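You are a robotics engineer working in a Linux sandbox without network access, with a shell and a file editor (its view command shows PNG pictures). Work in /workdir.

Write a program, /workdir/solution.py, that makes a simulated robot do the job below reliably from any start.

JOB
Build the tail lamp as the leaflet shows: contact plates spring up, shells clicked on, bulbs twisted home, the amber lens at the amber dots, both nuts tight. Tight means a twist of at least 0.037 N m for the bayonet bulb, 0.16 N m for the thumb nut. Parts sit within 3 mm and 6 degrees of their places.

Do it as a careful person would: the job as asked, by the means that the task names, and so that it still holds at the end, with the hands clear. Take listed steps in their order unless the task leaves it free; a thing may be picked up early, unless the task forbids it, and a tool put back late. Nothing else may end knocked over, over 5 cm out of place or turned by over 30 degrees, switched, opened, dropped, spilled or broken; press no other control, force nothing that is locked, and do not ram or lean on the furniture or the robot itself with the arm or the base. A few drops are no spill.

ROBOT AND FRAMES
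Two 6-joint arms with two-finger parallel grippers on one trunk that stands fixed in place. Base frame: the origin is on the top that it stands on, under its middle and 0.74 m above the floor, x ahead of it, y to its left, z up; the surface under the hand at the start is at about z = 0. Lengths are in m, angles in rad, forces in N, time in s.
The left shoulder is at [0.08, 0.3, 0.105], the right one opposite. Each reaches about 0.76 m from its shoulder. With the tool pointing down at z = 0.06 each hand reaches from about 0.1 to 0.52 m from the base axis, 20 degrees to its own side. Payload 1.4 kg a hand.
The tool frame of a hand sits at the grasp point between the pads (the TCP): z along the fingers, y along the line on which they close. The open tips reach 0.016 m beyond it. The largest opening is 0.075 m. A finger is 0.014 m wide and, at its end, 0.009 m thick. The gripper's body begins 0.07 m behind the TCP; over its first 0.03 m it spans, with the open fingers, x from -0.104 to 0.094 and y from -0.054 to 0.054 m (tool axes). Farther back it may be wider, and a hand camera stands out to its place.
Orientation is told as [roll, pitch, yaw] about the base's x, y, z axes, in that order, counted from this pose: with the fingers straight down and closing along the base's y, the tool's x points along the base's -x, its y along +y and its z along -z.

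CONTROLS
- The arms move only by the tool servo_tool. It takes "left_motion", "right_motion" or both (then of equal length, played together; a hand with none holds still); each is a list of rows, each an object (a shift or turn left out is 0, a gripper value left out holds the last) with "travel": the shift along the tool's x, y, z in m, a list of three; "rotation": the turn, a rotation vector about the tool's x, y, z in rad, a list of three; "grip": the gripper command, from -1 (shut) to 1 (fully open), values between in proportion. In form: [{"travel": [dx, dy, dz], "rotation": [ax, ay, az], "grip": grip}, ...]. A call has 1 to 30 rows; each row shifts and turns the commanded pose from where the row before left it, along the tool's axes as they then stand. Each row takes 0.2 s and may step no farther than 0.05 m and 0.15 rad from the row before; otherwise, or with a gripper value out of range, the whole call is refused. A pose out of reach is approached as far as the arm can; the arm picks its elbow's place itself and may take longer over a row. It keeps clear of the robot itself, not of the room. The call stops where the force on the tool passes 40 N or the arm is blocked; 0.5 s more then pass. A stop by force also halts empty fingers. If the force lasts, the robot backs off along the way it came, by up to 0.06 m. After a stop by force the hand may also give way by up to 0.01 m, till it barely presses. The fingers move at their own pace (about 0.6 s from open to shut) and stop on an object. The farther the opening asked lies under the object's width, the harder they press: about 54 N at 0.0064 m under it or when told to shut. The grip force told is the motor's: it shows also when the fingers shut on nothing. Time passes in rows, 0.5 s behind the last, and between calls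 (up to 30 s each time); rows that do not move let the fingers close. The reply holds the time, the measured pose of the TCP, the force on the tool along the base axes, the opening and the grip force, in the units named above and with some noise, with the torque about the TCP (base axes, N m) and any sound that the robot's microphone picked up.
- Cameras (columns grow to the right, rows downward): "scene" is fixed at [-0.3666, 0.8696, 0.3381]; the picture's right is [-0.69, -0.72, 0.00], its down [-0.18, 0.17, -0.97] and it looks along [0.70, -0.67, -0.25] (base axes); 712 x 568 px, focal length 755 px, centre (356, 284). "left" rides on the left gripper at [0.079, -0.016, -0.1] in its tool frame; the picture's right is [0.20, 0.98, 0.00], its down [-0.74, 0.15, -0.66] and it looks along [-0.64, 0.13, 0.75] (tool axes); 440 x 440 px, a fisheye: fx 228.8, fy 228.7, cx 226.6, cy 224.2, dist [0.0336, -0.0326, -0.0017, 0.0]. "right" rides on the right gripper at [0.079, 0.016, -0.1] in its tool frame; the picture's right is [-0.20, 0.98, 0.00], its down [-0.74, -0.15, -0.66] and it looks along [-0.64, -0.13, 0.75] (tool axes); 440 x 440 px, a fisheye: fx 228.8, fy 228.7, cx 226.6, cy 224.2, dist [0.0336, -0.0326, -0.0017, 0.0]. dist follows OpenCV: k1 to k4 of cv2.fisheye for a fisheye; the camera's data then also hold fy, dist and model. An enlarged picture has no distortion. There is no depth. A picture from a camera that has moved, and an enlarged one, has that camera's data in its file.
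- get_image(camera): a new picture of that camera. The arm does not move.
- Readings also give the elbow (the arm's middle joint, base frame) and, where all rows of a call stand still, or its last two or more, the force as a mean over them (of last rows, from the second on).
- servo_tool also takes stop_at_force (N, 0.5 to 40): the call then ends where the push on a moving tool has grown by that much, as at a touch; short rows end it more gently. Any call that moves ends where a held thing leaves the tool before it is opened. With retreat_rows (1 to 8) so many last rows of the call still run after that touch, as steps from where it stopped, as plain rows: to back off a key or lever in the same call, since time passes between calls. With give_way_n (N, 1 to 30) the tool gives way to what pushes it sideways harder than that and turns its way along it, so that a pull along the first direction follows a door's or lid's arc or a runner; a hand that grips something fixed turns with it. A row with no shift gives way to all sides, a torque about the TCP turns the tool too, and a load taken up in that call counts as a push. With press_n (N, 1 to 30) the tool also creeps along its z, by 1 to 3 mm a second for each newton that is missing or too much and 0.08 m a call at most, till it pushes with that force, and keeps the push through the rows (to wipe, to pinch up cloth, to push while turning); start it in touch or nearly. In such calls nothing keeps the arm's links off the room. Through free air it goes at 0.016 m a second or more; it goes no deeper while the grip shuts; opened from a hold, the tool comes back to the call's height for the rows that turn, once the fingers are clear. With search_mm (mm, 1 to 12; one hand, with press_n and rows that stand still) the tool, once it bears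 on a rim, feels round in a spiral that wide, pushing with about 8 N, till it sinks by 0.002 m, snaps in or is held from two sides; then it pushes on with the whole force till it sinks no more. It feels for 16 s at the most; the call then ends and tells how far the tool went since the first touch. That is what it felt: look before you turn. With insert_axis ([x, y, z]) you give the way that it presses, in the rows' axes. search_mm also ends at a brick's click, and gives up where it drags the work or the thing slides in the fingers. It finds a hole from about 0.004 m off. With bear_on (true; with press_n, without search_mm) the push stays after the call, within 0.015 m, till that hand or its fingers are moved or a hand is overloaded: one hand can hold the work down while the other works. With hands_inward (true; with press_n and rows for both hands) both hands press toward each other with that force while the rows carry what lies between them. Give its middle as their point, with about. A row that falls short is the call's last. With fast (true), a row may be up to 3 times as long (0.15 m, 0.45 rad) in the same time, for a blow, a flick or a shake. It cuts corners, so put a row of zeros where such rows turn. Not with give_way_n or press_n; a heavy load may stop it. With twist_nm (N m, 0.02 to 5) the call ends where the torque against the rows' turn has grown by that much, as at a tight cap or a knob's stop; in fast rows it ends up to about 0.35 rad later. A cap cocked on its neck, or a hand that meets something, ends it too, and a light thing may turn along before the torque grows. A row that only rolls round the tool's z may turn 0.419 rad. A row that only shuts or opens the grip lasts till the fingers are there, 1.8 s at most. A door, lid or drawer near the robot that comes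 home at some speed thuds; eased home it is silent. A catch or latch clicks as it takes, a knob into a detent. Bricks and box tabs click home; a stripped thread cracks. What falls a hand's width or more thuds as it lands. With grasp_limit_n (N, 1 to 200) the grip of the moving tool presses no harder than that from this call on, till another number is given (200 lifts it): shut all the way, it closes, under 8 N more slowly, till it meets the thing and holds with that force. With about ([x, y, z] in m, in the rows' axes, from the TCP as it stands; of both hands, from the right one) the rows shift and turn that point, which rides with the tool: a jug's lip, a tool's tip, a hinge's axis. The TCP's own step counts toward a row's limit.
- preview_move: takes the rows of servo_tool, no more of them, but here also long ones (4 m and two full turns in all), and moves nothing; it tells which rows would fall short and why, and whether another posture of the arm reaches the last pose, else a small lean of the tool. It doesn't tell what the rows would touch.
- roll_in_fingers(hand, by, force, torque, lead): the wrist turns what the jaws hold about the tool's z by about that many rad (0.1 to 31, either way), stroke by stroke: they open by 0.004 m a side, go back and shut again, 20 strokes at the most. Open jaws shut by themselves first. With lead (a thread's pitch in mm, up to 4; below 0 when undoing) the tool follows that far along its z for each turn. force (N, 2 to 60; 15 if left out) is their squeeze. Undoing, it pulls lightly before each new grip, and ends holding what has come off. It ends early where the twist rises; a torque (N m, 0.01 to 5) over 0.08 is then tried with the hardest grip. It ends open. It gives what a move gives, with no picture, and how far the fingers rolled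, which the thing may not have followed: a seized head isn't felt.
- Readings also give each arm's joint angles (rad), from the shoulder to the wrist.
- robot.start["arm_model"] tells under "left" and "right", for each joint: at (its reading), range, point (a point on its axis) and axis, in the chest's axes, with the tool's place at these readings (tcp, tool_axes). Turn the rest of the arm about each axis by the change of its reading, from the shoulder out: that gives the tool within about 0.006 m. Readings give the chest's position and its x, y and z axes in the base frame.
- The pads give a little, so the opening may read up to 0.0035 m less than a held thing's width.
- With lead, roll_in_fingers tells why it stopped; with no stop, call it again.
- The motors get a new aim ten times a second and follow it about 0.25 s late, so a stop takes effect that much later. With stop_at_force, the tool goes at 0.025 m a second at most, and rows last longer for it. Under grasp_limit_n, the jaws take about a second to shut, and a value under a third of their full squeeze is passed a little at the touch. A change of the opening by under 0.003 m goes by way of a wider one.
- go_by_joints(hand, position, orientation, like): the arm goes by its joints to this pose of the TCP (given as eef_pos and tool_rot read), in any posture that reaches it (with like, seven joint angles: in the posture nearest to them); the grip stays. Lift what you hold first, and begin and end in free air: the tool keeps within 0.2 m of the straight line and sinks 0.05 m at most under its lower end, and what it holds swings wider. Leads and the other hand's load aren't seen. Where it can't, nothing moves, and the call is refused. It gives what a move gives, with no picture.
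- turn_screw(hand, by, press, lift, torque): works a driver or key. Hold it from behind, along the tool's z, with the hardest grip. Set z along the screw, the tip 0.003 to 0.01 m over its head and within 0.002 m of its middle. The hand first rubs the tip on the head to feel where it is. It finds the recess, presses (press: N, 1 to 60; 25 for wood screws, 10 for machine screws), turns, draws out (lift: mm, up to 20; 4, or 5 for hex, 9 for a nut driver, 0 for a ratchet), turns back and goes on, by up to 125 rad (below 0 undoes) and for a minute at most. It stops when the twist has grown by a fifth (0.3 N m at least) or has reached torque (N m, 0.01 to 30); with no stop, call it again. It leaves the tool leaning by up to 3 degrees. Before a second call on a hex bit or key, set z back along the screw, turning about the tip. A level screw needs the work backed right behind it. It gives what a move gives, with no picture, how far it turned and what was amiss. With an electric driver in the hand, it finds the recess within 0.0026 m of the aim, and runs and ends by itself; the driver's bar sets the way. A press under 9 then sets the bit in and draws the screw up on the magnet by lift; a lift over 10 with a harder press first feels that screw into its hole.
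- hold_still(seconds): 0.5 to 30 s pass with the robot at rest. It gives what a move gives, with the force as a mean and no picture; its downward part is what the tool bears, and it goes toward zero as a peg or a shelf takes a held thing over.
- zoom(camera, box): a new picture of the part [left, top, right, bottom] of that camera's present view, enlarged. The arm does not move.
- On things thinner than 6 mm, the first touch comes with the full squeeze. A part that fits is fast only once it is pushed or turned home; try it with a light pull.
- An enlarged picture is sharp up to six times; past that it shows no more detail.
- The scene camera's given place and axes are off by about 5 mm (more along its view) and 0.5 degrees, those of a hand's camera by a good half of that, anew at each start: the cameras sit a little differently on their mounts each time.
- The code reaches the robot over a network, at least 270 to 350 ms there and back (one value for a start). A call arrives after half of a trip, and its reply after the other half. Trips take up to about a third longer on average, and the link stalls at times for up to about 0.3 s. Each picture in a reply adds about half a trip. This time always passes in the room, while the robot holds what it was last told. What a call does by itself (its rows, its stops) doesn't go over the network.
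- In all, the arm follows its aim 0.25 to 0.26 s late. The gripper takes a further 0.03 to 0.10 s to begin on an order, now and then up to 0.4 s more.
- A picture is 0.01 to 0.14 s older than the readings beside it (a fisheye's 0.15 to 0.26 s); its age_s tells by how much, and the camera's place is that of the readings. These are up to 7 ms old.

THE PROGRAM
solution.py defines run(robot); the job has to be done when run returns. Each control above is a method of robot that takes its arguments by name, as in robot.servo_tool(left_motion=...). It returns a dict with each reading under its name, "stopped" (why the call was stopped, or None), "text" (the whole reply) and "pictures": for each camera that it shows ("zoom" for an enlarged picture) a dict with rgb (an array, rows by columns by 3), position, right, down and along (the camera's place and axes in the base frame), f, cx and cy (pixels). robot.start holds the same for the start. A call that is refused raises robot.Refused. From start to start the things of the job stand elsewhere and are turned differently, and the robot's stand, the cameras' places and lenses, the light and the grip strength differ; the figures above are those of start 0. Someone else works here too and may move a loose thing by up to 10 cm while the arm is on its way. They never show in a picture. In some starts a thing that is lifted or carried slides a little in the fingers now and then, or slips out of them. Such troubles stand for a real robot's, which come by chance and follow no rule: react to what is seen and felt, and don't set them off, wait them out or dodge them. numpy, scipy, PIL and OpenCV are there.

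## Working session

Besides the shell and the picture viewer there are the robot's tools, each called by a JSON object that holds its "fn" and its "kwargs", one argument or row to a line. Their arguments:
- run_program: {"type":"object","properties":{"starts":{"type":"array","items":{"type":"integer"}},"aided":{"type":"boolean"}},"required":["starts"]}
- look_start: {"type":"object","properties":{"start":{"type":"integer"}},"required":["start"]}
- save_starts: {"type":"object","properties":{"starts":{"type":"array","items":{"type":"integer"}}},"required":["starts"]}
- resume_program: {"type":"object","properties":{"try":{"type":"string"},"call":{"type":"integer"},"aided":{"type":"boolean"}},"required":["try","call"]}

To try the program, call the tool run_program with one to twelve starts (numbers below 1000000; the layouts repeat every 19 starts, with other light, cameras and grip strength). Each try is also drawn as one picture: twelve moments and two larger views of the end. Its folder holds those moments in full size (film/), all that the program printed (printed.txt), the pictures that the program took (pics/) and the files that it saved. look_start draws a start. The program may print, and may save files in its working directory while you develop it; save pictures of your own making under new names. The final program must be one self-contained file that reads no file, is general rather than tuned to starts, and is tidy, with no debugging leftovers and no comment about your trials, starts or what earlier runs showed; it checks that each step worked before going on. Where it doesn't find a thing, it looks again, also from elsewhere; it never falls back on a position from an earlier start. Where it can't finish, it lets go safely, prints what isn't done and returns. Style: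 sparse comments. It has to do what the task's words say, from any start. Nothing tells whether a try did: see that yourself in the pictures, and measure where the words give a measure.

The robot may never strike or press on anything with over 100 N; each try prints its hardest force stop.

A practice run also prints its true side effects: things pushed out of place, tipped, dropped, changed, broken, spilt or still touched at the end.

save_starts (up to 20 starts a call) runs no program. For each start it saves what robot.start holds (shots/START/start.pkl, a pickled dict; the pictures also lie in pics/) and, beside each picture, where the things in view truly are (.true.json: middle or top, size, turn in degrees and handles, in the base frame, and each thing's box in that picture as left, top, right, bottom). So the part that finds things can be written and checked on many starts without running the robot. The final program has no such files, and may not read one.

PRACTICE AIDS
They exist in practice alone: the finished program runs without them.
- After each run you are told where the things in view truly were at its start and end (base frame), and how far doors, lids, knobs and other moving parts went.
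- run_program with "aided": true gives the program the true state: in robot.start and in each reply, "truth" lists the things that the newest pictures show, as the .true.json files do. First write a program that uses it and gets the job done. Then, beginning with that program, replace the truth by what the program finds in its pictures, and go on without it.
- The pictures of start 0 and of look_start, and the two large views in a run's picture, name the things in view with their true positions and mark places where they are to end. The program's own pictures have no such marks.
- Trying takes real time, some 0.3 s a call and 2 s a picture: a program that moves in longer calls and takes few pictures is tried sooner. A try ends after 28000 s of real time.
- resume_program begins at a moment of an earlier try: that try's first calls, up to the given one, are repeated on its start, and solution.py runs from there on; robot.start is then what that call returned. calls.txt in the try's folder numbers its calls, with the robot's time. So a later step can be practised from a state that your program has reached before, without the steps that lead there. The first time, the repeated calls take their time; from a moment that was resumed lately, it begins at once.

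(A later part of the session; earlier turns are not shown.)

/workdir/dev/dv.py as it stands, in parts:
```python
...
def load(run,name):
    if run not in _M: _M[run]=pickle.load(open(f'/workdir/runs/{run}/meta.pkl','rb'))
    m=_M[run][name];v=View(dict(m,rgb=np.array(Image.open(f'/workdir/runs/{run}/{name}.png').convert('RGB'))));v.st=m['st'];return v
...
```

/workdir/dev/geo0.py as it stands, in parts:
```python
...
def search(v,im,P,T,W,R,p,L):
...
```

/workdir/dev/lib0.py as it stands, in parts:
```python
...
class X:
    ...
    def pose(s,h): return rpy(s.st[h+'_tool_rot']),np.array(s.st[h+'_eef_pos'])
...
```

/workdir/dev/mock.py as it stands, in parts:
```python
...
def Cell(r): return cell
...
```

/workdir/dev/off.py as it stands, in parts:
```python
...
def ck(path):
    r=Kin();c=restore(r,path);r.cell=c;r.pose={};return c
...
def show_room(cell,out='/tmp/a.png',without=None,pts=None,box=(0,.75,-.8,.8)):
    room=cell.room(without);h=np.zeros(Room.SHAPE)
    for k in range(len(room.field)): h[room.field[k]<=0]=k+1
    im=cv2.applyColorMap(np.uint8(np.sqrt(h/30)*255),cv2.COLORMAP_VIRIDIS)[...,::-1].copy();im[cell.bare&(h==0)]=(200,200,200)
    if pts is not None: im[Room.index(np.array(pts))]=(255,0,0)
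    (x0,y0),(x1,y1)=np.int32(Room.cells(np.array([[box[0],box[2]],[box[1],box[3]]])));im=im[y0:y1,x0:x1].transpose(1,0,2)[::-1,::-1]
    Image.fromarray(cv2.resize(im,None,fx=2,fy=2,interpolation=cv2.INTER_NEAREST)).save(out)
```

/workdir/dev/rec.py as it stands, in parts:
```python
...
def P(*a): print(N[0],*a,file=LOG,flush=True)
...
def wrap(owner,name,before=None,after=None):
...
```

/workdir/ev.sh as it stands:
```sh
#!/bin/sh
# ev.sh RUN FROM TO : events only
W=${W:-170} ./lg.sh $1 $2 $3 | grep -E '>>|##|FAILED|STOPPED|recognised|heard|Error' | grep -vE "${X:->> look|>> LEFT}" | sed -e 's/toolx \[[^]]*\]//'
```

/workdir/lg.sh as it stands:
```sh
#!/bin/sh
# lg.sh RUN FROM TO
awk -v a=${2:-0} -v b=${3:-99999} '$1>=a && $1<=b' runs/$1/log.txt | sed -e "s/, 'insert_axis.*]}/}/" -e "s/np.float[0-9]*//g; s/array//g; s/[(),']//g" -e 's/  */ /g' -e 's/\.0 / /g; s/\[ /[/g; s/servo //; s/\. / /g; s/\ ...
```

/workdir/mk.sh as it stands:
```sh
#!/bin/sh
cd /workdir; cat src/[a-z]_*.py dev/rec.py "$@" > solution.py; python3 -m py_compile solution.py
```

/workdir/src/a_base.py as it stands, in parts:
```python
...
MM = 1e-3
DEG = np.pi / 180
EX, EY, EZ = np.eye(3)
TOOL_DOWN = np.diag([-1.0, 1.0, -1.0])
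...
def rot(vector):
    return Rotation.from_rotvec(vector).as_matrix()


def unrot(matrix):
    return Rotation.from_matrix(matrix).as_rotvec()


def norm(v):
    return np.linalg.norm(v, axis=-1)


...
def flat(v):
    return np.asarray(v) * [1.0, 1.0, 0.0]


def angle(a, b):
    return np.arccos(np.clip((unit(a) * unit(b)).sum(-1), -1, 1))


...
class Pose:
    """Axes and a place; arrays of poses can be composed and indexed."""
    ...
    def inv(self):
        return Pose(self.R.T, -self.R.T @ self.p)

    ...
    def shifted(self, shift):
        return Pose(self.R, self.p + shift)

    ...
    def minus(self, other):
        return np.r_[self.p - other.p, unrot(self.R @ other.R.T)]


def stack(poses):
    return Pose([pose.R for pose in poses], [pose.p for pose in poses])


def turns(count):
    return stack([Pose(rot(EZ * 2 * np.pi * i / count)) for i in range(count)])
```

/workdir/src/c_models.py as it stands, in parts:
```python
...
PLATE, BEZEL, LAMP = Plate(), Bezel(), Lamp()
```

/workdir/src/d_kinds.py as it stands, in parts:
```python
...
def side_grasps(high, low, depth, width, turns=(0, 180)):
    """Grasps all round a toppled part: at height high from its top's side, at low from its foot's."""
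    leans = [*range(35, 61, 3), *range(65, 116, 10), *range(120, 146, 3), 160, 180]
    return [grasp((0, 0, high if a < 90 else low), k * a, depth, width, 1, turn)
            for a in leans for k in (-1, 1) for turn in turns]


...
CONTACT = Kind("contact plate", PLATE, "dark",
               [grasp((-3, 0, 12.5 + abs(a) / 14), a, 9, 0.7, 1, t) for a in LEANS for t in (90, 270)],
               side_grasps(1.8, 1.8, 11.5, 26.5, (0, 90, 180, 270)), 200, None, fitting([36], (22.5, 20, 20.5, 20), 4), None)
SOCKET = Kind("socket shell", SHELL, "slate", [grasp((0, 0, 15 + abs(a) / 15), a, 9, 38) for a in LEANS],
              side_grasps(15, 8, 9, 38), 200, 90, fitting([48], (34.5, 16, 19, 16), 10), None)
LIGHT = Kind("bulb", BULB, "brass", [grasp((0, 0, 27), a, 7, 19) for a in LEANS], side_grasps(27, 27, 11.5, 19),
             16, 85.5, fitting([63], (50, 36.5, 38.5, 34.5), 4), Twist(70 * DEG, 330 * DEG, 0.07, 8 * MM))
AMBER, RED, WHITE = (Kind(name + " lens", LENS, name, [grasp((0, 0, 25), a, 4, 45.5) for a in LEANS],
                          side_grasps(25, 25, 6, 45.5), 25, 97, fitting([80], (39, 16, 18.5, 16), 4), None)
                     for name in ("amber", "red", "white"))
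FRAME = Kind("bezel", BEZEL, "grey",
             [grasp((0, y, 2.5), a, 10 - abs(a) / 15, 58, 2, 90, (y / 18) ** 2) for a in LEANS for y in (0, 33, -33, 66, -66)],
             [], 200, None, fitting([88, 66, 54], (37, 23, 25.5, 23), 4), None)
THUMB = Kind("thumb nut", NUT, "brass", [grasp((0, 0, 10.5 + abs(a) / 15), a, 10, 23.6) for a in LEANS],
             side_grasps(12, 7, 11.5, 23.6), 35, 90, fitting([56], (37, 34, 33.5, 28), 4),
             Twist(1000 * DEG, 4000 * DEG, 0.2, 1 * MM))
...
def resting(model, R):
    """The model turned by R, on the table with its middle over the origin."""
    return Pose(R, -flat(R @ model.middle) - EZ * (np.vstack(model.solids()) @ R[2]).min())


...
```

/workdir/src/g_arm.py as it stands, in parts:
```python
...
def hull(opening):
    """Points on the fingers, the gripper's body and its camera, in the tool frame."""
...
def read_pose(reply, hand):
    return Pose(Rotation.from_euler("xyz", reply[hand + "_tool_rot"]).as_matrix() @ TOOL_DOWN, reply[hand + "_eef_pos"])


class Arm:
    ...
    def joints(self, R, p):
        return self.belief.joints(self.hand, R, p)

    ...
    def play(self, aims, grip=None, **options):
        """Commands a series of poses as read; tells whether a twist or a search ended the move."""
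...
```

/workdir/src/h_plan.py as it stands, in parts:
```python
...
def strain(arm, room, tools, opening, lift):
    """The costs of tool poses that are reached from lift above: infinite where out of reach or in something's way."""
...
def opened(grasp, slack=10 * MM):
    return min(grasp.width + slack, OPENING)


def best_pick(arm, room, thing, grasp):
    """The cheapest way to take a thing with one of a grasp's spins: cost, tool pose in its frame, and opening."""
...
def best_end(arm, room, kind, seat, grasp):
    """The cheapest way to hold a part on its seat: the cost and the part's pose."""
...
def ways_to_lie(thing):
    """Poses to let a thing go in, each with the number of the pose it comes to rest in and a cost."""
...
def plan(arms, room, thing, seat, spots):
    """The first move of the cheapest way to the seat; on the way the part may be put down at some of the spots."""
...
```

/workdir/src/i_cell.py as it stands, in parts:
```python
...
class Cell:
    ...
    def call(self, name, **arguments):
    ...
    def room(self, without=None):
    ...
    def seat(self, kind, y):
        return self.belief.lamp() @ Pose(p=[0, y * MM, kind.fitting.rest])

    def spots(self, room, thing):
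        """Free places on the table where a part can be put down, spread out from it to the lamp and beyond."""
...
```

View /tmp/a.png

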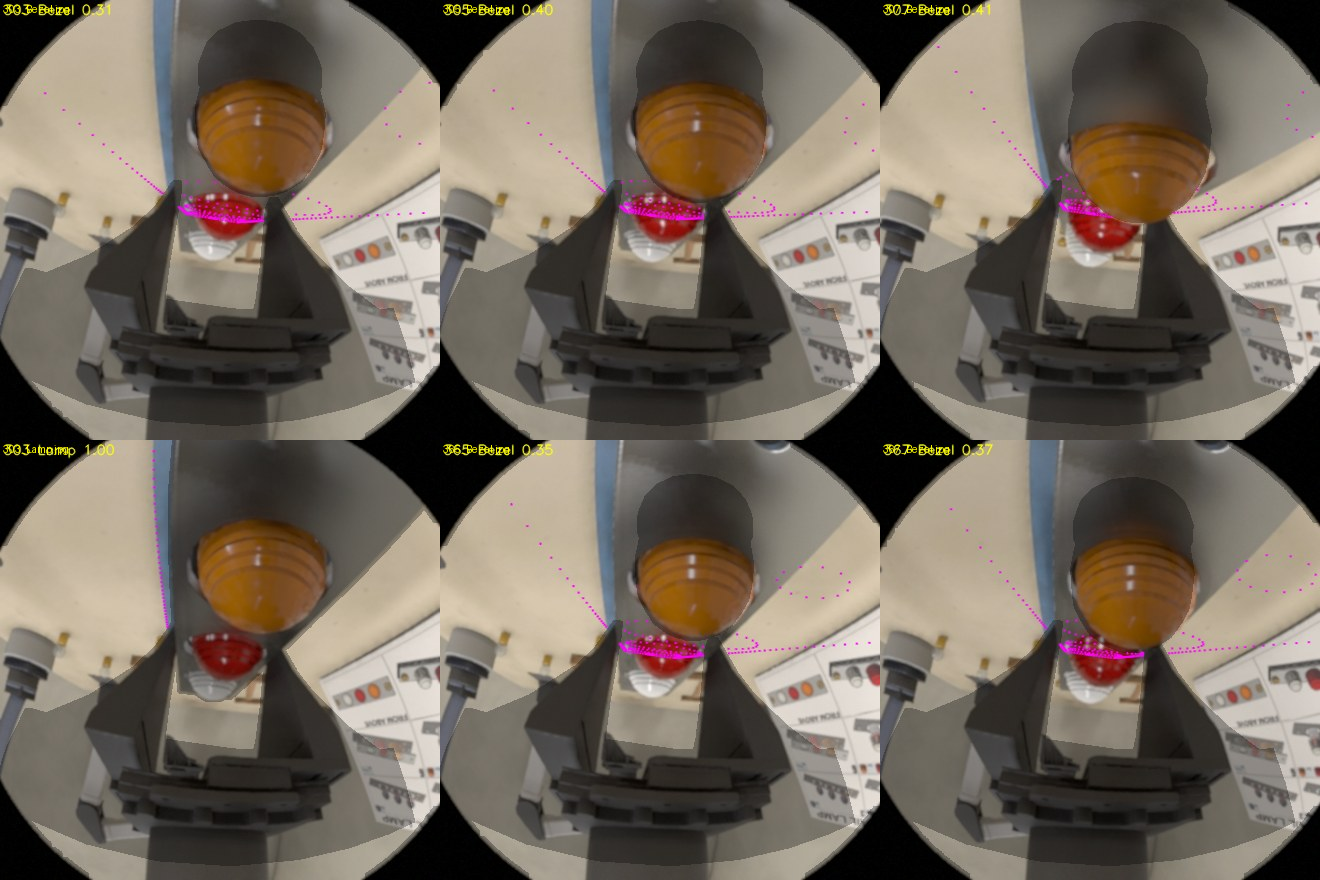

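```bash
cd /workdir; cat >> dev/off.py <<'EOF'
NAMED={'bulb contact plate':CONTACT,'socket shell':SOCKET,'bayonet bulb':LIGHT,'amber lens':AMBER,'red lens':RED,'white lens':WHITE,'bezel':FRAME,'thumb nut':THUMB}
def start(st): return pickle.load(open(f'/workdir/shots/{st}/start.pkl','rb'))
def truth(st):
    seen={}
    for f in glob.glob(f'/workdir/shots/{st}/**/*.true.json',recursive=True):
        d=json.load(open(f))
        for t in (d['things'] if isinstance(d,dict) else d): seen[(t['name'],*t.get('centre',t.get('top',())))]=t
    return list(seen.values())
EOF
head -c 900 dev/m27.py; echo; python3 -c "
exec(open('dev/off.py').read())
for t in truth(3): print(t['name'],t.get('centre'),t.get('size'))
"; ls /tmp/*.pkl
```

```text
exec(open('/workdir/dev/off.py').read())
import time,os
LAMPS={0:(36,10),1:(36,15),2:(36,-30),3:(26,15),4:(31,25),5:(36,10),6:(31,20),7:(31,-25),8:(36,0),9:(36,-10),10:(36,5),11:(36,-30),12:(36,-20),13:(36,-30),14:(36,-20),15:(36,5),16:(36,15),17:(31,20),18:(36,-20)}
def world(st):
    cell=Cell(start(st));tr=truth(st)
    if os.path.exists(f'/tmp/map{st+19}.pkl'): cell.fixtures,cell.bare=pickle.load(open(f'/tmp/map{st+19}.pkl','rb'))[:2]
    else: cell.bare[:]=True
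    cell.belief.x[:2]=np.array(LAMPS[st])/100
    for t in tr:
        c=np.array(t['centre'])
        if t['name']=='tail lamp back': cell.belief.x[:2]=c[:2]
        if t['name'] in NAMED:
            k=NAMED[t['name']];yaw=t['yaw']+(90 if k is FRAME else 0);th=Thing(k,Pose(rot(EZ*yaw*DEG),[c[0],c[1],max(t['foot_top_z'][0],0)]));th.tilt=t['tilt'];cell.things.append(th)
    return cell
if __name__=='__main__':
  for st in map
bulb contact plate [0.2, 0.523, 0.007] [0.027, 0.028, 0.014]
bulb contact plate [0.217, 0.458, 0.007] [0.027, 0.028, 0.014]
bulb contact plate [0.198, 0.335, 0.007] [0.027, 0.028, 0.014]
amber lens [0.357, 0.307, 0.031] [0.052, 0.052, 0.061]
red lens [0.37, 0.517, 0.031] [0.052, 0.052, 0.061]
white lens [0.416, 0.413, 0.031] [0.052, 0.052, 0.061]
bezel [0.39, -0.119, 0.017] [0.276, 0.058, 0.005]
socket shell [0.256, 0.533, 0.017] [0.038, 0.038, 0.033]
bayonet bulb [0.171, -0.016, 0.019] [0.019, 0.019, 0.037]
socket shell [0.281, 0.452, 0.017] [0.038, 0.038, 0.033]
bayonet bulb [0.294, -0.079, 0.019] [0.019, 0.019, 0.037]
socket shell [0.307, 0.393, 0.017] [0.038, 0.038, 0.033]
bayonet bulb [0.256, -0.239, 0.019] [0.019, 0.019, 0.037]
thumb nut [0.25, -0.077, 0.008] [0.024, 0.024, 0.015]
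thumb nut [0.278, -0.124, 0.008] [0.024, 0.024, 0.015]
taped shell carton [0.555, -0.37, 0.043] [0.18, 0.12, 0.085]
/tmp/cal19.pkl
/tmp/cal20.pkl
/tmp/cal21.pkl
/tmp/cal22.pkl
/tmp/cal23.pkl
/tmp/cal24.pkl
/tmp/cal25.pkl
/tmp/cal26.pkl
/tmp/cal27.pkl
/tmp/cal28.pkl
/tmp/cams.pkl
/tmp/g.pkl
/tmp/map19.pkl
/tmp/map20.pkl
/tmp/map21.pkl
/tmp/map22.pkl
/tmp/map23.pkl
/tmp/map24.pkl
/tmp/map25.pkl
/tmp/map26.pkl
/tmp/map27.pkl
/tmp/map28.pkl
```

```bash
cd /workdir; cat > dev/x27.py <<'EOF'
def run(robot):
    cell=Cell(robot);a=cell.arms[1];s=robot.start
    def show(tag,r=None):
        P(tag,'read',a.read.p*1000,'aim-read',a.aim.minus(a.read)/SC,'' if r is None else [l for l in r['text'].split('\n') if not l.startswith(('left_','right_','chest','left j','right j'))])
    last=[s]
    wrap(Cell,'call',after=lambda r,*x,**k:last.__setitem__(0,r) if 'right_eef_pos' in r else None)
    def sync():
        r=last[0];key=[k for k in r if 'right' in k and 'joint' in k][0];t0=r['t']
        try: r=cell.call('go_by_joints',hand='right',position=list(r['right_eef_pos']),orientation=list(r['right_tool_rot']))
        except Failed as e: P('refused',e);return
        b=read_pose(last[0],'right');show('synced dt %.1f'%(r['t']-t0),r);a.aim=a.read
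    def rel(d,n=3):
        a.play([a.aim.shifted(np.array(d)*MM*(i+1)/n) for i in range(n)]+[a.aim.shifted(np.array(d)*MM)]*2);show('rel %s'%(d,))
    def press(f,n):
        z=a.read.p[2];t=last[0]['t'];r=cell.call('servo_tool',right_motion=[{}]*n,press_n=f);P('press',f,n,'went %.1f'%((z-a.read.p[2])*1000),'dt %.1f'%(r['t']-t));show('',r);a.aim=a.read
    T0=Pose(TOOL_DOWN,[.36,-.38,.09])
    a.play([T0,T0],0.,grasp_limit_n=30);show('there');sync();rel((0,0,-20));sync();rel((0,0,20))
    press(1,20);rel((0,0,10));press(2,20);rel((0,0,10));press(4,10);rel((0,0,10));press(4,30);press(4,30);show('down');rel((0,0,15));sync();rel((0,0,-5))
    press(4,20);rel((0,10,-3));sync();rel((0,0,15));rel((0,0,-10))
    press(10,20);sync();rel((0,0,15));rel((0,0,-10));press(2,25);rel((0,0,15));rel((0,0,70),5)
    out=[]
    for sw,lean,turn,z in [(-30,l,t,z) for l in(-20,0,25) for t in(-105,-50,0,50,105) for z in(.05,.11)]+[(60,0,0,.05),(60,0,90,.1),(45,-20,0,.1)]:
        o=rot(EZ*sw*DEG);R=o@rot(-EY*lean*DEG)@rot(EZ*turn*DEG)@TOOL_DOWN;rs=np.arange(.26,.04,-.008)
        ps=[a.aim]+[Pose(R,a.link.base+o[:,0]*r+EZ*z) for r in rs]
        rows=[{'travel':(p.inv@q).p.tolist(),'rotation':unrot((p.inv@q).R).tolist()} for p,q in zip(ps,ps[1:])]
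        try: r=robot.preview_move(right_motion=rows);out.append(((sw,lean,turn,z),r['text']))
        except robot.Refused as e: out.append(((sw,lean,turn,z),str(e)))
    pickle.dump(out,open('prev.pkl','wb'))
EOF
./mk.sh dev/x27.py
```

```text
(no output)
```

{"fn": "run_program", "kwargs": {
  "starts": [3],
  "aided": true
}}

```text
start 3: the program ran to its end; ended at 89 s after 61 calls; force stops 0; side effects: none; picture: runs/027_start3/film.png
truly, at the start (base frame, m): bulb contact plate middle [0.2, 0.523, 0.007], turned -173.0 degrees; bulb contact plate middle [0.217, 0.458, 0.007], turned 63.0 degrees; bulb contact plate middle [0.198, 0.335, 0.007], turned 51.0 degrees; amber lens middle [0.357, 0.307, 0.031], turned -72.0 degrees; red lens middle [0.37, 0.517, 0.031], turned 145.0 degrees; white lens middle [0.416, 0.413, 0.031], turned -25.0 degrees; bezel middle [0.39, -0.119, 0.017], turned -90.0 degrees; socket shell middle [0.256, 0.533, 0.017], turned 166.0 degrees; bayonet bulb middle [0.171, -0.016, 0.019], turned -160.0 degrees; socket shell middle [0.281, 0.452, 0.017], turned 13.0 degrees; bayonet bulb middle [0.294, -0.079, 0.019], turned -100.0 degrees; socket shell middle [0.307, 0.393, 0.017], turned 91.0 degrees; bayonet bulb middle [0.256, -0.239, 0.019], turned -145.0 degrees; thumb nut middle [0.25, -0.077, 0.008], turned -94.0 degrees; thumb nut middle [0.278, -0.124, 0.008], turned 49.0 degrees; taped shell carton middle [0.555, -0.37, 0.043], turned -95.0 degrees
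truly, at the end (base frame, m): bulb contact plate middle [0.2, 0.523, 0.007], turned -173.0 degrees; bulb contact plate middle [0.217, 0.458, 0.007], turned 63.0 degrees; bulb contact plate middle [0.198, 0.335, 0.007], turned 51.0 degrees; amber lens middle [0.357, 0.307, 0.031], turned -72.0 degrees; red lens middle [0.37, 0.517, 0.031], turned 145.0 degrees; white lens middle [0.416, 0.413, 0.031], turned -25.0 degrees; bezel middle [0.39, -0.119, 0.017], turned -90.0 degrees; socket shell middle [0.256, 0.533, 0.017], turned 166.0 degrees; bayonet bulb middle [0.171, -0.016, 0.019], turned -160.0 degrees; socket shell middle [0.281, 0.452, 0.017], turned 13.0 degrees; bayonet bulb middle [0.294, -0.079, 0.019], turned -100.0 degrees; socket shell middle [0.307, 0.393, 0.017], turned 91.0 degrees; bayonet bulb middle [0.256, -0.239, 0.019], turned -145.0 degrees; thumb nut middle [0.25, -0.077, 0.008], turned -94.0 degrees; thumb nut middle [0.278, -0.124, 0.008], turned 49.0 degrees; taped shell carton middle [0.555, -0.37, 0.043], turned -95.0 degrees
```

```bash
cd /workdir; grep -vE '^[0-9]+ +r ' runs/027_start3/log.txt | sed -e 's/  */ /g' | cut -c1-260; python3 -c "
import pickle
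o=pickle.load(open('runs/027_start3/prev.pkl','rb'))
for k,t in o[:3]: print(k,t[:900])
"
```

```text
1 there read [ 357.4 -378.8 89.7] aim-read [ 2.6 -1.2 0.3 -0.2 -0.4 0.5] 
2 synced dt 1.1 read [ 357.7 -378.7 89.4] aim-read [ 2.3 -1.3 0.6 -0.2 -0.4 0.5] ['t: 2.8']
3 rel (0, 0, -20) read [ 356.6 -377.6 71.3] aim-read [ 1.1 -1.1 -1.9 -0.1 -0.1 -0.1] 
4 synced dt 1.1 read [ 356.3 -377.6 71.4] aim-read [ 1.4 -1.1 -2. -0.1 -0.1 -0.1] ['t: 5.8']
5 rel (0, 0, 20) read [ 356.6 -377.2 89.5] aim-read [-0.3 -0.4 1.9 0. 0.1 -0.1] 
6 press 1 20 went 5.2 dt 4.9
6 read [ 355.5 -377.1 84.3] aim-read [ 0.8 -0.5 7.1 -0. -0.1 -0.1] ['t: 12.6']
7 rel (0, 0, 10) read [ 356.9 -377.4 92.1] aim-read [-1.4 0.3 2.2 0.1 0.2 -0. ] 
8 press 2 20 went 12.5 dt 4.9
8 read [ 355.3 -377. 79.6] aim-read [ 0.2 -0.1 14.7 0. 0.1 -0. ] ['t: 19.4']
9 rel (0, 0, 10) read [ 356.7 -376.6 86.5] aim-read [-1.4 -0.4 3.1 0. 0.1 -0.1] 
10 press 4 10 went 12.1 dt 2.8
10 read [ 355.3 -376.5 74.4] aim-read [ 0. -0.5 15.2 -0. -0. -0.1] ['t: 24.1']
11 rel (0, 0, 10) read [ 356.7 -376.8 80.5] aim-read [-1.4 0.3 3.9 0.1 0.2 -0. ] 
12 press 4 30 went 42.5 dt 6.9
12 read [ 354.7 -376.6 38. ] aim-read [ 0.6 0.1 46.4 -0. -0.1 -0.1] ['t: 32.9']
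13 press 4 30 went 22.6 dt 6.9
13 read [ 354.2 -376.3 15.4] aim-read [ 0.5 -0.3 22.6 -0. -0.1 0. ] ['t: 39.8']
13 down read [ 354.2 -376.3 15.4] aim-read [0. 0. 0. 0. 0. 0.] 
14 rel (0, 0, 15) read [ 355.5 -377. 25.4] aim-read [-1.3 0.7 5. 0. 0.1 0.1] 
15 synced dt 1.1 read [ 355.7 -377. 25.4] aim-read [-1.5 0.7 5. 0.1 0.2 -0. ] ['t: 42.8']
16 rel (0, 0, -5) read [ 355.4 -376.9 21.7] aim-read [ 0.3 -0.1 -1.3 0. 0. 0. ] 
17 press 4 20 went 6.2 dt 4.9
17 read [ 354. -376.4 15.5] aim-read [ 1.7 -0.6 4.9 -0.1 -0.3 0. ] ['t: 49.6']
18 rel (0, 10, -3) read [ 353.9 -374.3 15.2] aim-read [ 0.1 7.9 -2.7 1.9 -0.1 -0.5] 
19 synced dt 1.1 read [ 354. -375.4 15.9] aim-read [ 0. 9. -3.4 2.2 -0.1 -0.5] ['t: 52.6']
20 rel (0, 0, 15) read [ 353.7 -375.2 27.4] aim-read [ 0.3 -0.2 3.5 -0.1 -0.2 0. ] 
21 rel (0, 0, -10) read [ 352.7 -374.8 22. ] aim-read [ 1.3 -0.6 -1.1 -0.1 -0.2 -0.1] 
22 press 10 20 went 6.8 dt 4.9
22 read [ 351.2 -374.7 15.2] aim-read [ 2.8 -0.7 5.7 -0.1 -0.4 -0.1] ['t: 61.4']
23 synced dt 1.1 read [ 351.2 -374.9 16.1] aim-read [ 0. 0.2 -0.9 0.1 0.1 0.1] ['t: 62.5']
24 rel (0, 0, 15) read [ 350.5 -374.6 27.7] aim-read [ 0.7 -0.3 3.4 -0.1 -0.2 -0.1] 
25 rel (0, 0, -10) read [ 350.3 -374.7 22.1] aim-read [ 0.9 -0.2 -1. 0. -0.1 0.1] 
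26 press 2 25 went 6.1 dt 5.9
26 read [ 350.4 -375.1 16. ] aim-read [ 0.8 0.2 5.1 0. -0.1 0.1] ['t: 72.2']
27 rel (0, 0, 15) read [ 350.4 -375.7 27.2] aim-read [ 0. 0.6 3.8 0. -0.1 0.1] 
28 rel (0, 0, 70) read [ 351. -374.4 98.7] aim-read [-0.6 -0.7 2.3 0. -0. -0.1] 
(-30, -20, -105, 0.05) right hand would fall short: row 23, 24, 25, 26, 27, 28 (row 23: the arm would meet the robot's body; short by 0.005 m and 0.0 rad; no clear posture reaches the last pose from here)
(-30, -20, -105, 0.11) right hand would fall short: row 1, 2, 3, 4, 5, 6, 7, 8, 9, 10, 11, 12, 13, 14, 15, 16, 17, 18, 19, 20, 21, 22, 23, 24, 25, 26, 27, 28 (row 1: joint 4 at its end (1 is at the shoulder); short by 0.018 m and 0.489 rad; no clear posture reaches the last pose from here)
(-30, -20, -50, 0.05) right hand would fall short: row 25, 26, 27, 28 (row 25: the arm would meet the robot's body; short by 0.007 m and 0.0 rad; no clear posture reaches the last pose from here)
```

```bash
cd /workdir
cat > dev/m37.py <<'EOF'
exec(open('/workdir/dev/off.py').read())
class R: start=start(3)
cell=Cell(R);a=cell.arms[1]
print(a.link.base,a.link.shoulder,a.link.lengths,np.degrees(a.link.limits).round())
for (sw,lean,turn,z),t in pickle.load(open('/workdir/runs/027_start3/prev.pkl','rb')):
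    m=re.search(r'\(row (\d+): ([^;(]*)',t)
    if not m: print(sw,lean,turn,z,t[:60]);continue
    if 'body' not in m[2]: print(sw,lean,turn,z,m[1],m[2]);continue
    o=rot(EZ*sw*DEG);Rr=o@rot(-EY*lean*DEG)@rot(EZ*turn*DEG)@TOOL_DOWN;r=np.arange(.26,.04,-.008)[int(m[1])-1]
    p=Pose(Rr,a.link.base+o[:,0]*r+EZ*z);H=hull(0.);W=p(H);d=norm(flat(W-a.link.base));i=d.argmin();q=a.link.joints(p.R,p.p)
    print(sw,lean,turn,z,'r %.0f'%(r*1000),'dmin %.0f'%(d[i]*1000),'z %.0f'%(W[i,2]*1000),H[i]*1000,np.degrees(q).round())
EOF
python3 dev/m37.py; grep -m3 -B3 -i "robot's body" runs/026_start10/log.txt | cut -c1-330
```

```text
[ 0.06 -0.3   0.  ] [0.02 0.11] [0.26 0.25 0.07] [[-143.  143.]
 [ -88.  118.]
 [ -12.  161.]
 [ -74.  102.]
 [ -88.   88.]
 [-118.  118.]]
-30 -20 -105 0.05 r 84 dmin 56 z 138 [-45.5 -54.  -70. ] [-48. -23. 128.  93.  -6.  88.]
-30 -20 -105 0.11 1 joint 4 at its end 
-30 -20 -50 0.05 r 68 dmin 52 z 39 [ 7. -9. 16.] [-43. -17. 128.  88.  -4.  38.]
-30 -20 -50 0.11 1 joint 4 at its end 
-30 -20 0 0.05 r 100 dmin 41 z 180 [ 100.    0. -102.] [-30.  -5. 121.  85.   0.   0.]
-30 -20 0 0.11 1 joint 4 at its end 
-30 -20 50 0.05 r 68 dmin 52 z 39 [ 7.  9. 16.] [-17. -17. 128.  88.   4. -38.]
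-30 -20 50 0.11 1 joint 4 at its end 
-30 -20 105 0.05 r 84 dmin 56 z 138 [-45.5  54.  -70. ] [-12. -23. 128.  93.   6. -88.]
-30 -20 105 0.11 1 joint 4 at its end 
-30 0 -105 0.05 r 116 dmin 60 z 150 [ -45.5  -54.  -100. ] [-52. -37. 133.  84.   0.  83.]
-30 0 -105 0.11 24 joint 4 at its end 
-30 0 -50 0.05 r 84 dmin 43 z 180 [  60.  -22. -130.] [-47. -36. 132.  83.   0.  33.]
-30 0 -50 0.11 r 76 dmin 38 z 240 [  60.  -22. -130.] [-48. -37. 119.  98.   0.  32.]
-30 0 0 0.05 r 148 dmin 48 z 180 [ 100.    0. -130.] [-30. -16. 121.  74.   0.   0.]
-30 0 0 0.11 r 92 dmin 8 z 240 [ 100.    0. -130.] [-30. -31. 117.  94.   0.   0.]
-30 0 50 0.05 r 92 dmin 48 z 180 [  60.   22. -130.] [-14. -33. 131.  82.   0. -34.]
-30 0 50 0.11 r 68 dmin 34 z 240 [  60.   22. -130.] [-11. -39. 120.  99.   0. -31.]
-30 0 105 0.05 r 116 dmin 60 z 150 [ -45.5   54.  -100. ] [ -8. -37. 133.  84.   0. -83.]
-30 0 105 0.11 24 joint 4 at its end 
-30 25 -105 0.05 r 156 dmin 63 z 114 [ -45.5  -54.  -100. ] [-59. -54. 143.  69.  12.  78.]
-30 25 -105 0.11 r 116 dmin 34 z 174 [ -45.5  -54.  -100. ] [-80. -58. 129.  92.  19.  58.]
-30 25 -50 0.05 r 124 dmin 37 z 144 [  60.  -22. -130.] [-53. -54. 139.  72.  10.  29.]
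-30 25 -50 0.11 r 84 dmin 21 z 189 [   9.  -27. -100.] [-71. -58. 125.  94.  16.  12.]
-30 25 0 0.05 r 204 dmin 58 z 126 [ 100.    0. -130.] [-30. -28. 130.  53.  -0.   0.]
-30 25 0 0.11 r 164 dmin 18 z 186 [ 100.    0. -130.] [-30. -39. 121.  73.  -0.   0.]
-30 25 50 0.05 r 156 dmin 60 z 144 [  60.   22. -130.] [-13. -45. 138.  63.  -7. -35.]
-30 25 50 0.11 r 92 dmin 28 z 189 [   9.   27. -100.] [  5. -57. 125.  91. -14. -17.]
-30 25 105 0.05 r 156 dmin 63 z 114 [ -45.5   54.  -100. ] [ -1. -54. 143.  69. -12. -78.]
-30 25 105 0.11 r 108 dmin 31 z 180 [   9.   54. -100.] [ 27. -59. 129.  95. -21. -50.]
60 0 0 0.05 r 148 dmin 48 z 180 [ 100.    0. -130.] [ 60. -16. 121.  74.   0.   0.]
60 0 90 0.1 r 76 dmin 24 z 200 [   9.   54. -100.] [ 90. -43. 123. 100.   0. -60.]
45 -20 0 0.1 r 76 dmin 17 z 230 [ 100.    0. -102.] [ 45. -15. 116.  99.   0.   0.]
46 == checkpoint survey cpu 12
46 ## examine contact plate [136.3 270.8   3. ] 0.73
47   r 17 t121 [ 241.8 -375.1  131.6] F [ 3 -1  2] w75.0   
48   l 17 t126 [181.1 273.7 101.4] F [3 2 2] w75.0   ["left hand out of reach, approached as far as the arm can: row 14 (row 14: the arm would meet the robot's body; short by 0.012 m and 0.07 rad)"]
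48 FAILED in examine the left hand did not get where it was sent
48 ## examine contact plate [136.3 270.8   3. ] 0.73
49   l 6 t128 [180.8 273.7 101.2] F [2 0 0] w75.0   ["left hand out of reach, approached as far as the arm can: row 1 (row 1: the arm would meet the robot's body; short by 0.01 m and 0.017 rad)"]
49 FAILED in examine the left hand did not get where it was sent
49 ## examine contact plate [136.3 270.8   3. ] 0.73
50   l 6 t130 [180.7 273.7 101.2] F [2 1 1] w75.0   ["left hand out of reach, approached as far as the arm can: row 1 (row 1: the arm would meet the robot's body; short by 0.009 m and 0.017 rad)"]
```

```bash
cd /workdir; ls runs/026_start0/*.pkl; X=zzz ./ev.sh 026_start0 | grep -E 'examine|recognised|FAILED|take' | head -12; cat > dev/m38.py <<'EOF'
exec(open('/workdir/dev/off.py').read())
print([(t['centre'],t['tilt']) for t in truth(10) if 'plate' in t['name']])
print([(t['centre'],t['tilt']) for t in truth(0) if 'plate' in t['name']])
import os
f=sorted(glob.glob('/workdir/runs/026_start0/ck_*.pkl'),key=os.path.getmtime);print(f)
EOF
python3 dev/m38.py; ls runs/026_start0/fit | tail -5
```

```text
runs/026_start0/ck_plate-66.pkl
runs/026_start0/ck_survey.pkl
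46 ## examine contact plate [288.3 298.5 3 ] 0.64
50 recognised contact plate 0.70 [286.9 298.9 0.2] 0
50 ## take contact plate [286.9 298.9 3 ] tilt 0 left cost 0.4 lean 0 final
52 FAILED in take the contact plate is not where it was
54 ## examine contact plate [286.9 298.9 3 ] 1.00
57 recognised contact plate 0.68 [328.7 340.5 -0.5] 0
57 ## take contact plate [328.7 340.5 3 ] tilt 0 left cost 0.3 lean 0 final
81 ## examine contact plate [237.3 357.4 3 ] 1.00
84 recognised contact plate 0.67 [237.6 357.8 11 ] 145
84 FAILED in advance the contact plate cannot be reached
84 ## examine contact plate [238.6 359.2 7.8] 1.00
87 recognised contact plate 0.67 [237.4 357.7 10.4] 145
[([0.218, 0.486, 0.007], 0), ([0.193, 0.389, 0.012], 25), ([0.133, 0.267, 0.017], 0)]
[([0.184, 0.472, 0.007], 0), ([0.248, 0.349, 0.005], 146), ([0.294, 0.288, 0.007], 0)]
['/workdir/runs/026_start0/ck_survey.pkl', '/workdir/runs/026_start0/ck_plate-66.pkl']
071_Plate.pkl
079_Lamp.jpg
079_Lamp.pkl
080_Plate.jpg
080_Plate.pkl
```

```bash
cd /workdir; cat > dev/m38.py <<'EOF'
exec(open('/workdir/dev/off.py').read())
import time
cell=ck('026_start0/ck_plate-66.pkl')
print([(t.kind.name.split()[-1],np.int32(t.middle*1000).tolist(),t.sure,round(t.votes,2)) for t in cell.things])
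th=min(cell.things,key=lambda t:norm(t.middle-[.237,.357,0]))
for yaw in range(0,360,45):
    R=rot(EZ*yaw*DEG)@rot(EY*145*DEG);th.pose=resting(PLATE,R).shifted([.2386,.359,0]);room=cell.room(th);t0=time.time()
    picks=[(round(float(best_pick(cell.arms[0],room,th,g)[0]),1),i) for i,g in enumerate(CONTACT.side_grasps)]
    ok=[p for p in picks if np.isfinite(p[0])]
    sp=cell.spots(room,th);m=plan(cell.arms,room,th,cell.seat(CONTACT,0),sp)
    print(yaw,len(ok),sorted(ok)[:3],len(sp),'%.1f'%m.cost,'%.1fs'%(time.time()-t0))
show_room(cell,without=th,pts=np.vstack([th.points,sp]),box=(0,.7,-.5,.8))
EOF
python3 dev/m38.py
```

```text
[('bezel', [486, -209, 13], False, 1.0), ('lens', [439, 346, 30], False, np.float32(0.58)), ('lens', [464, 522, 30], False, np.float32(0.6)), ('lens', [414, 433, 30], False, np.float32(0.83)), ('shell', [267, 422, 16], False, np.float32(0.91)), ('shell', [330, 454, 16], False, np.float32(0.7)), ('shell', [471, 198, 16], False, np.float32(0.75)), ('nut', [372, -91, 7], False, np.float32(0.82)), ('bulb', [312, -190, 18], False, np.float32(0.9)), ('nut', [405, -240, 7], False, np.float32(0.7)), ('bulb', [171, -99, 18], False, np.float32(0.88)), ('bulb', [136, -175, 18], False, np.float32(0.71)), ('plate', [237, 357, 3], False, np.float32(1.0)), ('plate', [362, 45, 23], True, 1.0), ('plate', [171, 478, 3], False, np.float32(0.58))]
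0 10 [(0.4, 156), (0.4, 164), (0.4, 172)] 14 inf 15.4s
45 6 [(0.1, 196), (0.2, 188), (1.0, 180)] 14 inf 14.7s
90 15 [(2.8, 194), (2.8, 196), (2.9, 200)] 14 inf 14.2s
135 23 [(1.9, 178), (1.9, 186), (2.0, 180)] 14 inf 14.2s
180 6 [(0.4, 162), (0.4, 170), (0.4, 178)] 14 inf 15.5s
225 11 [(0.1, 146), (0.1, 154), (0.1, 162)] 14 inf 15.5s
270 21 [(2.5, 114), (2.6, 106), (2.8, 122)] 14 inf 16.1s
315 18 [(1.9, 196), (2.0, 116), (2.0, 124)] 14 inf 13.7s
```

View /tmp/a.png

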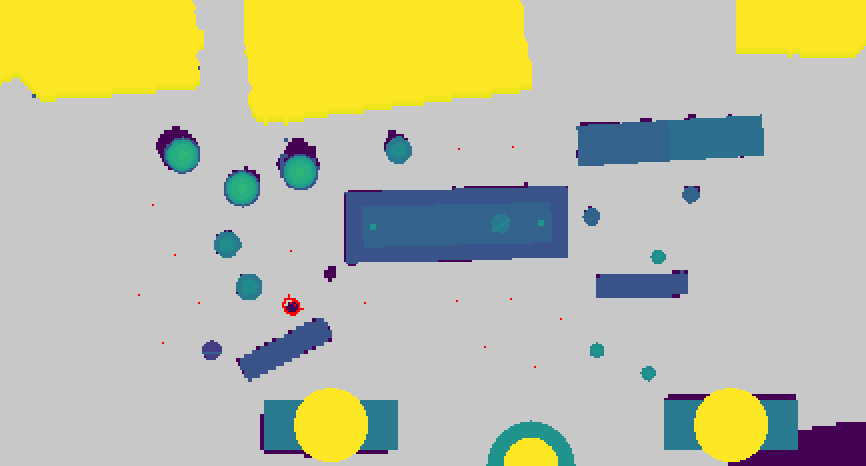

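```bash
cd /workdir; cat > dev/m38.py <<'EOF'
exec(open('/workdir/dev/off.py').read())
cell=ck('026_start0/ck_plate-66.pkl');a=cell.arms[0]
th=min(cell.things,key=lambda t:norm(t.middle-[.237,.357,0]))
def desc(g): return (round(float(angle(g.pose.z,-EZ)/DEG)),np.round(g.pose.z[:2],1).tolist())
for tilt in (145,-145,-133,133):
  for yaw in (0,90,180,270):
    R=rot(EZ*yaw*DEG)@rot(EY*tilt*DEG);th.pose=resting(PLATE,R).shifted([.2386,.359,0]);room=cell.room(th)
    ok=[(desc(g),round(float(c),1)) for g in CONTACT.side_grasps for c in [best_pick(a,room,th,g)[0]] if np.isfinite(c)]
    print(tilt,yaw,'z %.1f'%(th.pose.p[2]*1000),ok[:3])
sp=cell.spots(room,th);ways,lands,extra=ways_to_lie(th)
places = stack([Pose(p=spot) for spot in sp])[:, None] @ turns(18) @ ways[:, None, None]
for g in CONTACT.side_grasps[::4][14:40]:
    h=strain(a,room,places@g.pose,opened(g),.02).min((1,2));print(desc(g),[(i,round(float(x),1)) for i,x in enumerate(h) if np.isfinite(x)])
print([round(float(best_end(a,room,CONTACT,cell.seat(CONTACT,0),g)[0]),1) for g in CONTACT.grasps])
EOF
python3 dev/m38.py; X=zzz ./ev.sh 026_start8 | grep -E 'recognised contact|take contact' | head; X=zzz ./ev.sh 026_start0 | grep -E 'recognised contact' | head -8
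```

```text
145 0 z 10.1 [((115, [0.9, 0.0]), 1.1), ((120, [0.9, 0.0]), 1.1), ((123, [0.8, 0.0]), 1.0)]
145 90 z 10.1 [((123, [0.8, -0.0]), 4.9), ((126, [0.8, -0.0]), 4.2), ((129, [0.8, -0.0]), 3.9)]
145 180 z 10.1 [((132, [0.7, -0.0]), 1.2), ((135, [0.7, -0.0]), 0.4), ((138, [0.7, -0.0]), 0.4)]
145 270 z 10.1 [((105, [1.0, -0.0]), 2.6), ((115, [0.9, -0.0]), 2.5), ((120, [0.9, -0.0]), 2.8)]
-145 0 z 13.4 [((132, [-0.7, 0.0]), 1.2), ((135, [-0.7, 0.0]), 0.4), ((138, [-0.7, 0.0]), 0.4)]
-145 90 z 13.4 [((95, [-1.0, 0.0]), 3.7), ((105, [-1.0, 0.0]), 2.6), ((115, [-0.9, 0.0]), 1.9)]
-145 180 z 13.4 [((115, [-0.9, 0.0]), 1.2), ((120, [-0.9, 0.0]), 1.1), ((123, [-0.8, 0.0]), 1.0)]
-145 270 z 13.4 [((123, [-0.8, 0.0]), 3.0), ((126, [-0.8, 0.0]), 4.2), ((129, [-0.8, 0.0]), 3.9)]
-133 0 z 11.9 [((120, [-0.9, 0.0]), 1.2), ((123, [-0.8, 0.0]), 0.4), ((126, [-0.8, 0.0]), 0.4)]
-133 90 z 11.9 [((85, [-1.0, 0.0]), 2.9), ((95, [-1.0, 0.0]), 2.5), ((105, [-1.0, 0.0]), 2.5)]
-133 180 z 11.9 [((105, [-1.0, 0.0]), 1.1), ((115, [-0.9, 0.0]), 0.4), ((120, [-0.9, 0.0]), 0.4)]
-133 270 z 11.9 [((115, [-0.9, 0.0]), 4.1), ((120, [-0.9, 0.0]), 3.7), ((123, [-0.8, 0.0]), 3.7)]
133 0 z 11.6 [((105, [1.0, 0.0]), 1.1), ((115, [0.9, 0.0]), 1.0), ((120, [0.9, 0.0]), 0.4)]
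133 90 z 11.6 [((115, [0.9, -0.0]), 4.1), ((120, [0.9, -0.0]), 3.7), ((123, [0.8, -0.0]), 3.7)]
133 180 z 11.6 [((120, [0.9, -0.0]), 1.2), ((123, [0.8, -0.0]), 0.4), ((126, [0.8, -0.0]), 0.4)]
133 270 z 11.6 [((85, [1.0, -0.0]), 2.9), ((95, [1.0, -0.0]), 2.5), ((105, [1.0, -0.0]), 2.5)]
(56, [-0.8, 0.0]) [(11, 0.0), (12, 0.0), (13, 0.0)]
(56, [0.8, 0.0]) [(15, 0.0), (16, 0.0), (17, 0.0)]
(59, [-0.9, 0.0]) [(11, 0.0), (12, 0.0), (13, 0.0)]
(59, [0.9, 0.0]) [(15, 0.0), (16, 0.0), (17, 0.0)]
(65, [-0.9, 0.0]) [(11, 0.1), (12, 0.0), (13, 0.0)]
(65, [0.9, 0.0]) [(15, 0.0), (16, 0.0), (17, 0.0)]
(75, [-1.0, 0.0]) [(11, 0.4), (12, 0.1), (13, 0.0)]
(75, [1.0, 0.0]) [(15, 0.0), (16, 0.0), (17, 0.0)]
(85, [-1.0, 0.0]) [(12, 0.4), (13, 0.1)]
(85, [1.0, 0.0]) [(15, 0.0), (16, 0.0), (17, 0.0)]
(95, [-1.0, 0.0]) [(12, 1.9), (13, 0.4)]
(95, [1.0, 0.0]) [(1, 1.5), (15, 1.2), (16, 0.0), (17, 0.0)]
(105, [-1.0, 0.0]) []
(105, [1.0, 0.0]) [(1, 0.3), (16, 1.8), (17, 0.0)]
(115, [-0.9, 0.0]) []
(115, [0.9, 0.0]) [(1, 0.1)]
(120, [-0.9, 0.0]) []
(120, [0.9, 0.0]) [(1, 0.0)]
(123, [-0.8, 0.0]) []
(123, [0.8, 0.0]) [(1, 0.0)]
(126, [-0.8, 0.0]) []
(126, [0.8, 0.0]) [(1, 0.0)]
(129, [-0.8, 0.0]) []
(129, [0.8, 0.0]) [(1, 0.0)]
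(132, [-0.7, 0.0]) []
(132, [0.7, 0.0]) [(1, 0.0)]
[0.1, 0.1, 0.1, 0.1, 0.2, 0.2, 0.5, 0.5, 0.6, 0.6, 0.1, 0.1, 0.2, 0.2, 0.1, 0.1, 0.3, 0.3, 0.1, 0.1]
52 recognised contact plate 0.75 [283.7 179.8 0.8] 0
52 ## take contact plate [283.7 179.8 3 ] tilt 0 left cost 0.5 lean 10 final
80 recognised contact plate 0.80 [195.3 299.4 2.2] 0
80 ## take contact plate [195.3 299.4 3 ] tilt 0 left cost 0.3 lean 0 final
108 recognised contact plate 0.75 [253.8 391.5 13.1] 132
108 ## take contact plate [254.7 393.6 10.1] tilt 132 left cost 10.4 lean 95 to [315.6 423 10.5] 54
127 recognised contact plate 0.84 [321 423.6 0.2] 0
127 ## take contact plate [321 423.6 3 ] tilt 0 left cost 0.2 lean 0 final
50 recognised contact plate 0.70 [286.9 298.9 0.2] 0
57 recognised contact plate 0.68 [328.7 340.5 -0.5] 0
84 recognised contact plate 0.67 [237.6 357.8 11 ] 145
87 recognised contact plate 0.67 [237.4 357.7 10.4] 145
90 recognised contact plate 0.68 [237.6 357.5 10.7] 145
93 recognised contact plate 0.67 [237.7 357.6 10.6] 145
96 recognised contact plate 0.67 [237.7 357.3 10.4] 145
99 recognised contact plate 0.67 [237.5 357.1 11.2] 145
```

```bash
cd /workdir; cat > dev/m38.py <<'EOF'
exec(open('/workdir/dev/off.py').read())
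cell=ck('026_start0/ck_plate-66.pkl');a=cell.arms[0]
th=min(cell.things,key=lambda t:norm(t.middle-[.237,.357,0]))
def desc(g): return (round(float(angle(g.pose.z,-EZ)/DEG)),np.round(g.pose.z[:2],1).tolist(),'cam up' if g.pose.R[2,0]>0 else 'cam down')
th.pose=resting(PLATE,rot(EY*145*DEG)).shifted([.2386,.359,0]);room=cell.room(th)
sp=cell.spots(room,th);ways,lands,extra=ways_to_lie(th)
places = stack([Pose(p=spot) for spot in sp])[:, None] @ turns(18) @ ways[:, None, None]
for g in CONTACT.side_grasps[88:136:2]:
    if g.pose.z[0]<0: continue
    h=strain(a,room,places@g.pose,opened(g),.02).min((1,2));t=ways[1]@g.pose;H=hull(opened(g));W=t(H)
    print(desc(g),[(i,round(float(x),1)) for i,x in enumerate(h) if np.isfinite(x)],'lowest %.1f'%(W[:,2].min()*1000),H[W[:,2].argmin()]*1000)
EOF
python3 dev/m38.py
```

```text
(85, [1.0, -0.0], 'cam up') [(16, 0.4), (17, 0.1)] lowest -21.3 [ 100.    0. -102.]
(85, [1.0, 0.0], 'cam down') [(15, 0.0), (16, 0.0), (17, 0.0)] lowest -37.3 [-100.    0.  -70.]
(95, [1.0, -0.0], 'cam up') [(16, 1.9), (17, 0.4)] lowest 0.3 [  7.   -18.25  16.  ]
(95, [1.0, 0.0], 'cam down') [(15, 1.2), (16, 0.0), (17, 0.0)] lowest -15.6 [-100.    0.  -70.]
(105, [1.0, -0.0], 'cam up') [(1, 0.0)] lowest 0.6 [  7.   -18.25  16.  ]
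(105, [1.0, 0.0], 'cam down') [(16, 1.8), (17, 0.0)] lowest 0.6 [-7.   27.25 16.  ]
(115, [0.9, -0.0], 'cam up') [(1, 0.0)] lowest 1.2 [  7.   -18.25  16.  ]
(115, [0.9, 0.0], 'cam down') [(1, 0.6)] lowest 1.2 [-7.   27.25 16.  ]
(120, [0.9, -0.0], 'cam up') [(1, 0.0)] lowest 1.6 [  7.   -18.25  16.  ]
(120, [0.9, 0.0], 'cam down') [(1, 0.3)] lowest 1.6 [-7.   27.25 16.  ]
(123, [0.8, -0.0], 'cam up') [(1, 0.0)] lowest 1.8 [  7.   -18.25  16.  ]
(123, [0.8, 0.0], 'cam down') [(1, 0.2)] lowest 1.8 [-7.   27.25 16.  ]
```

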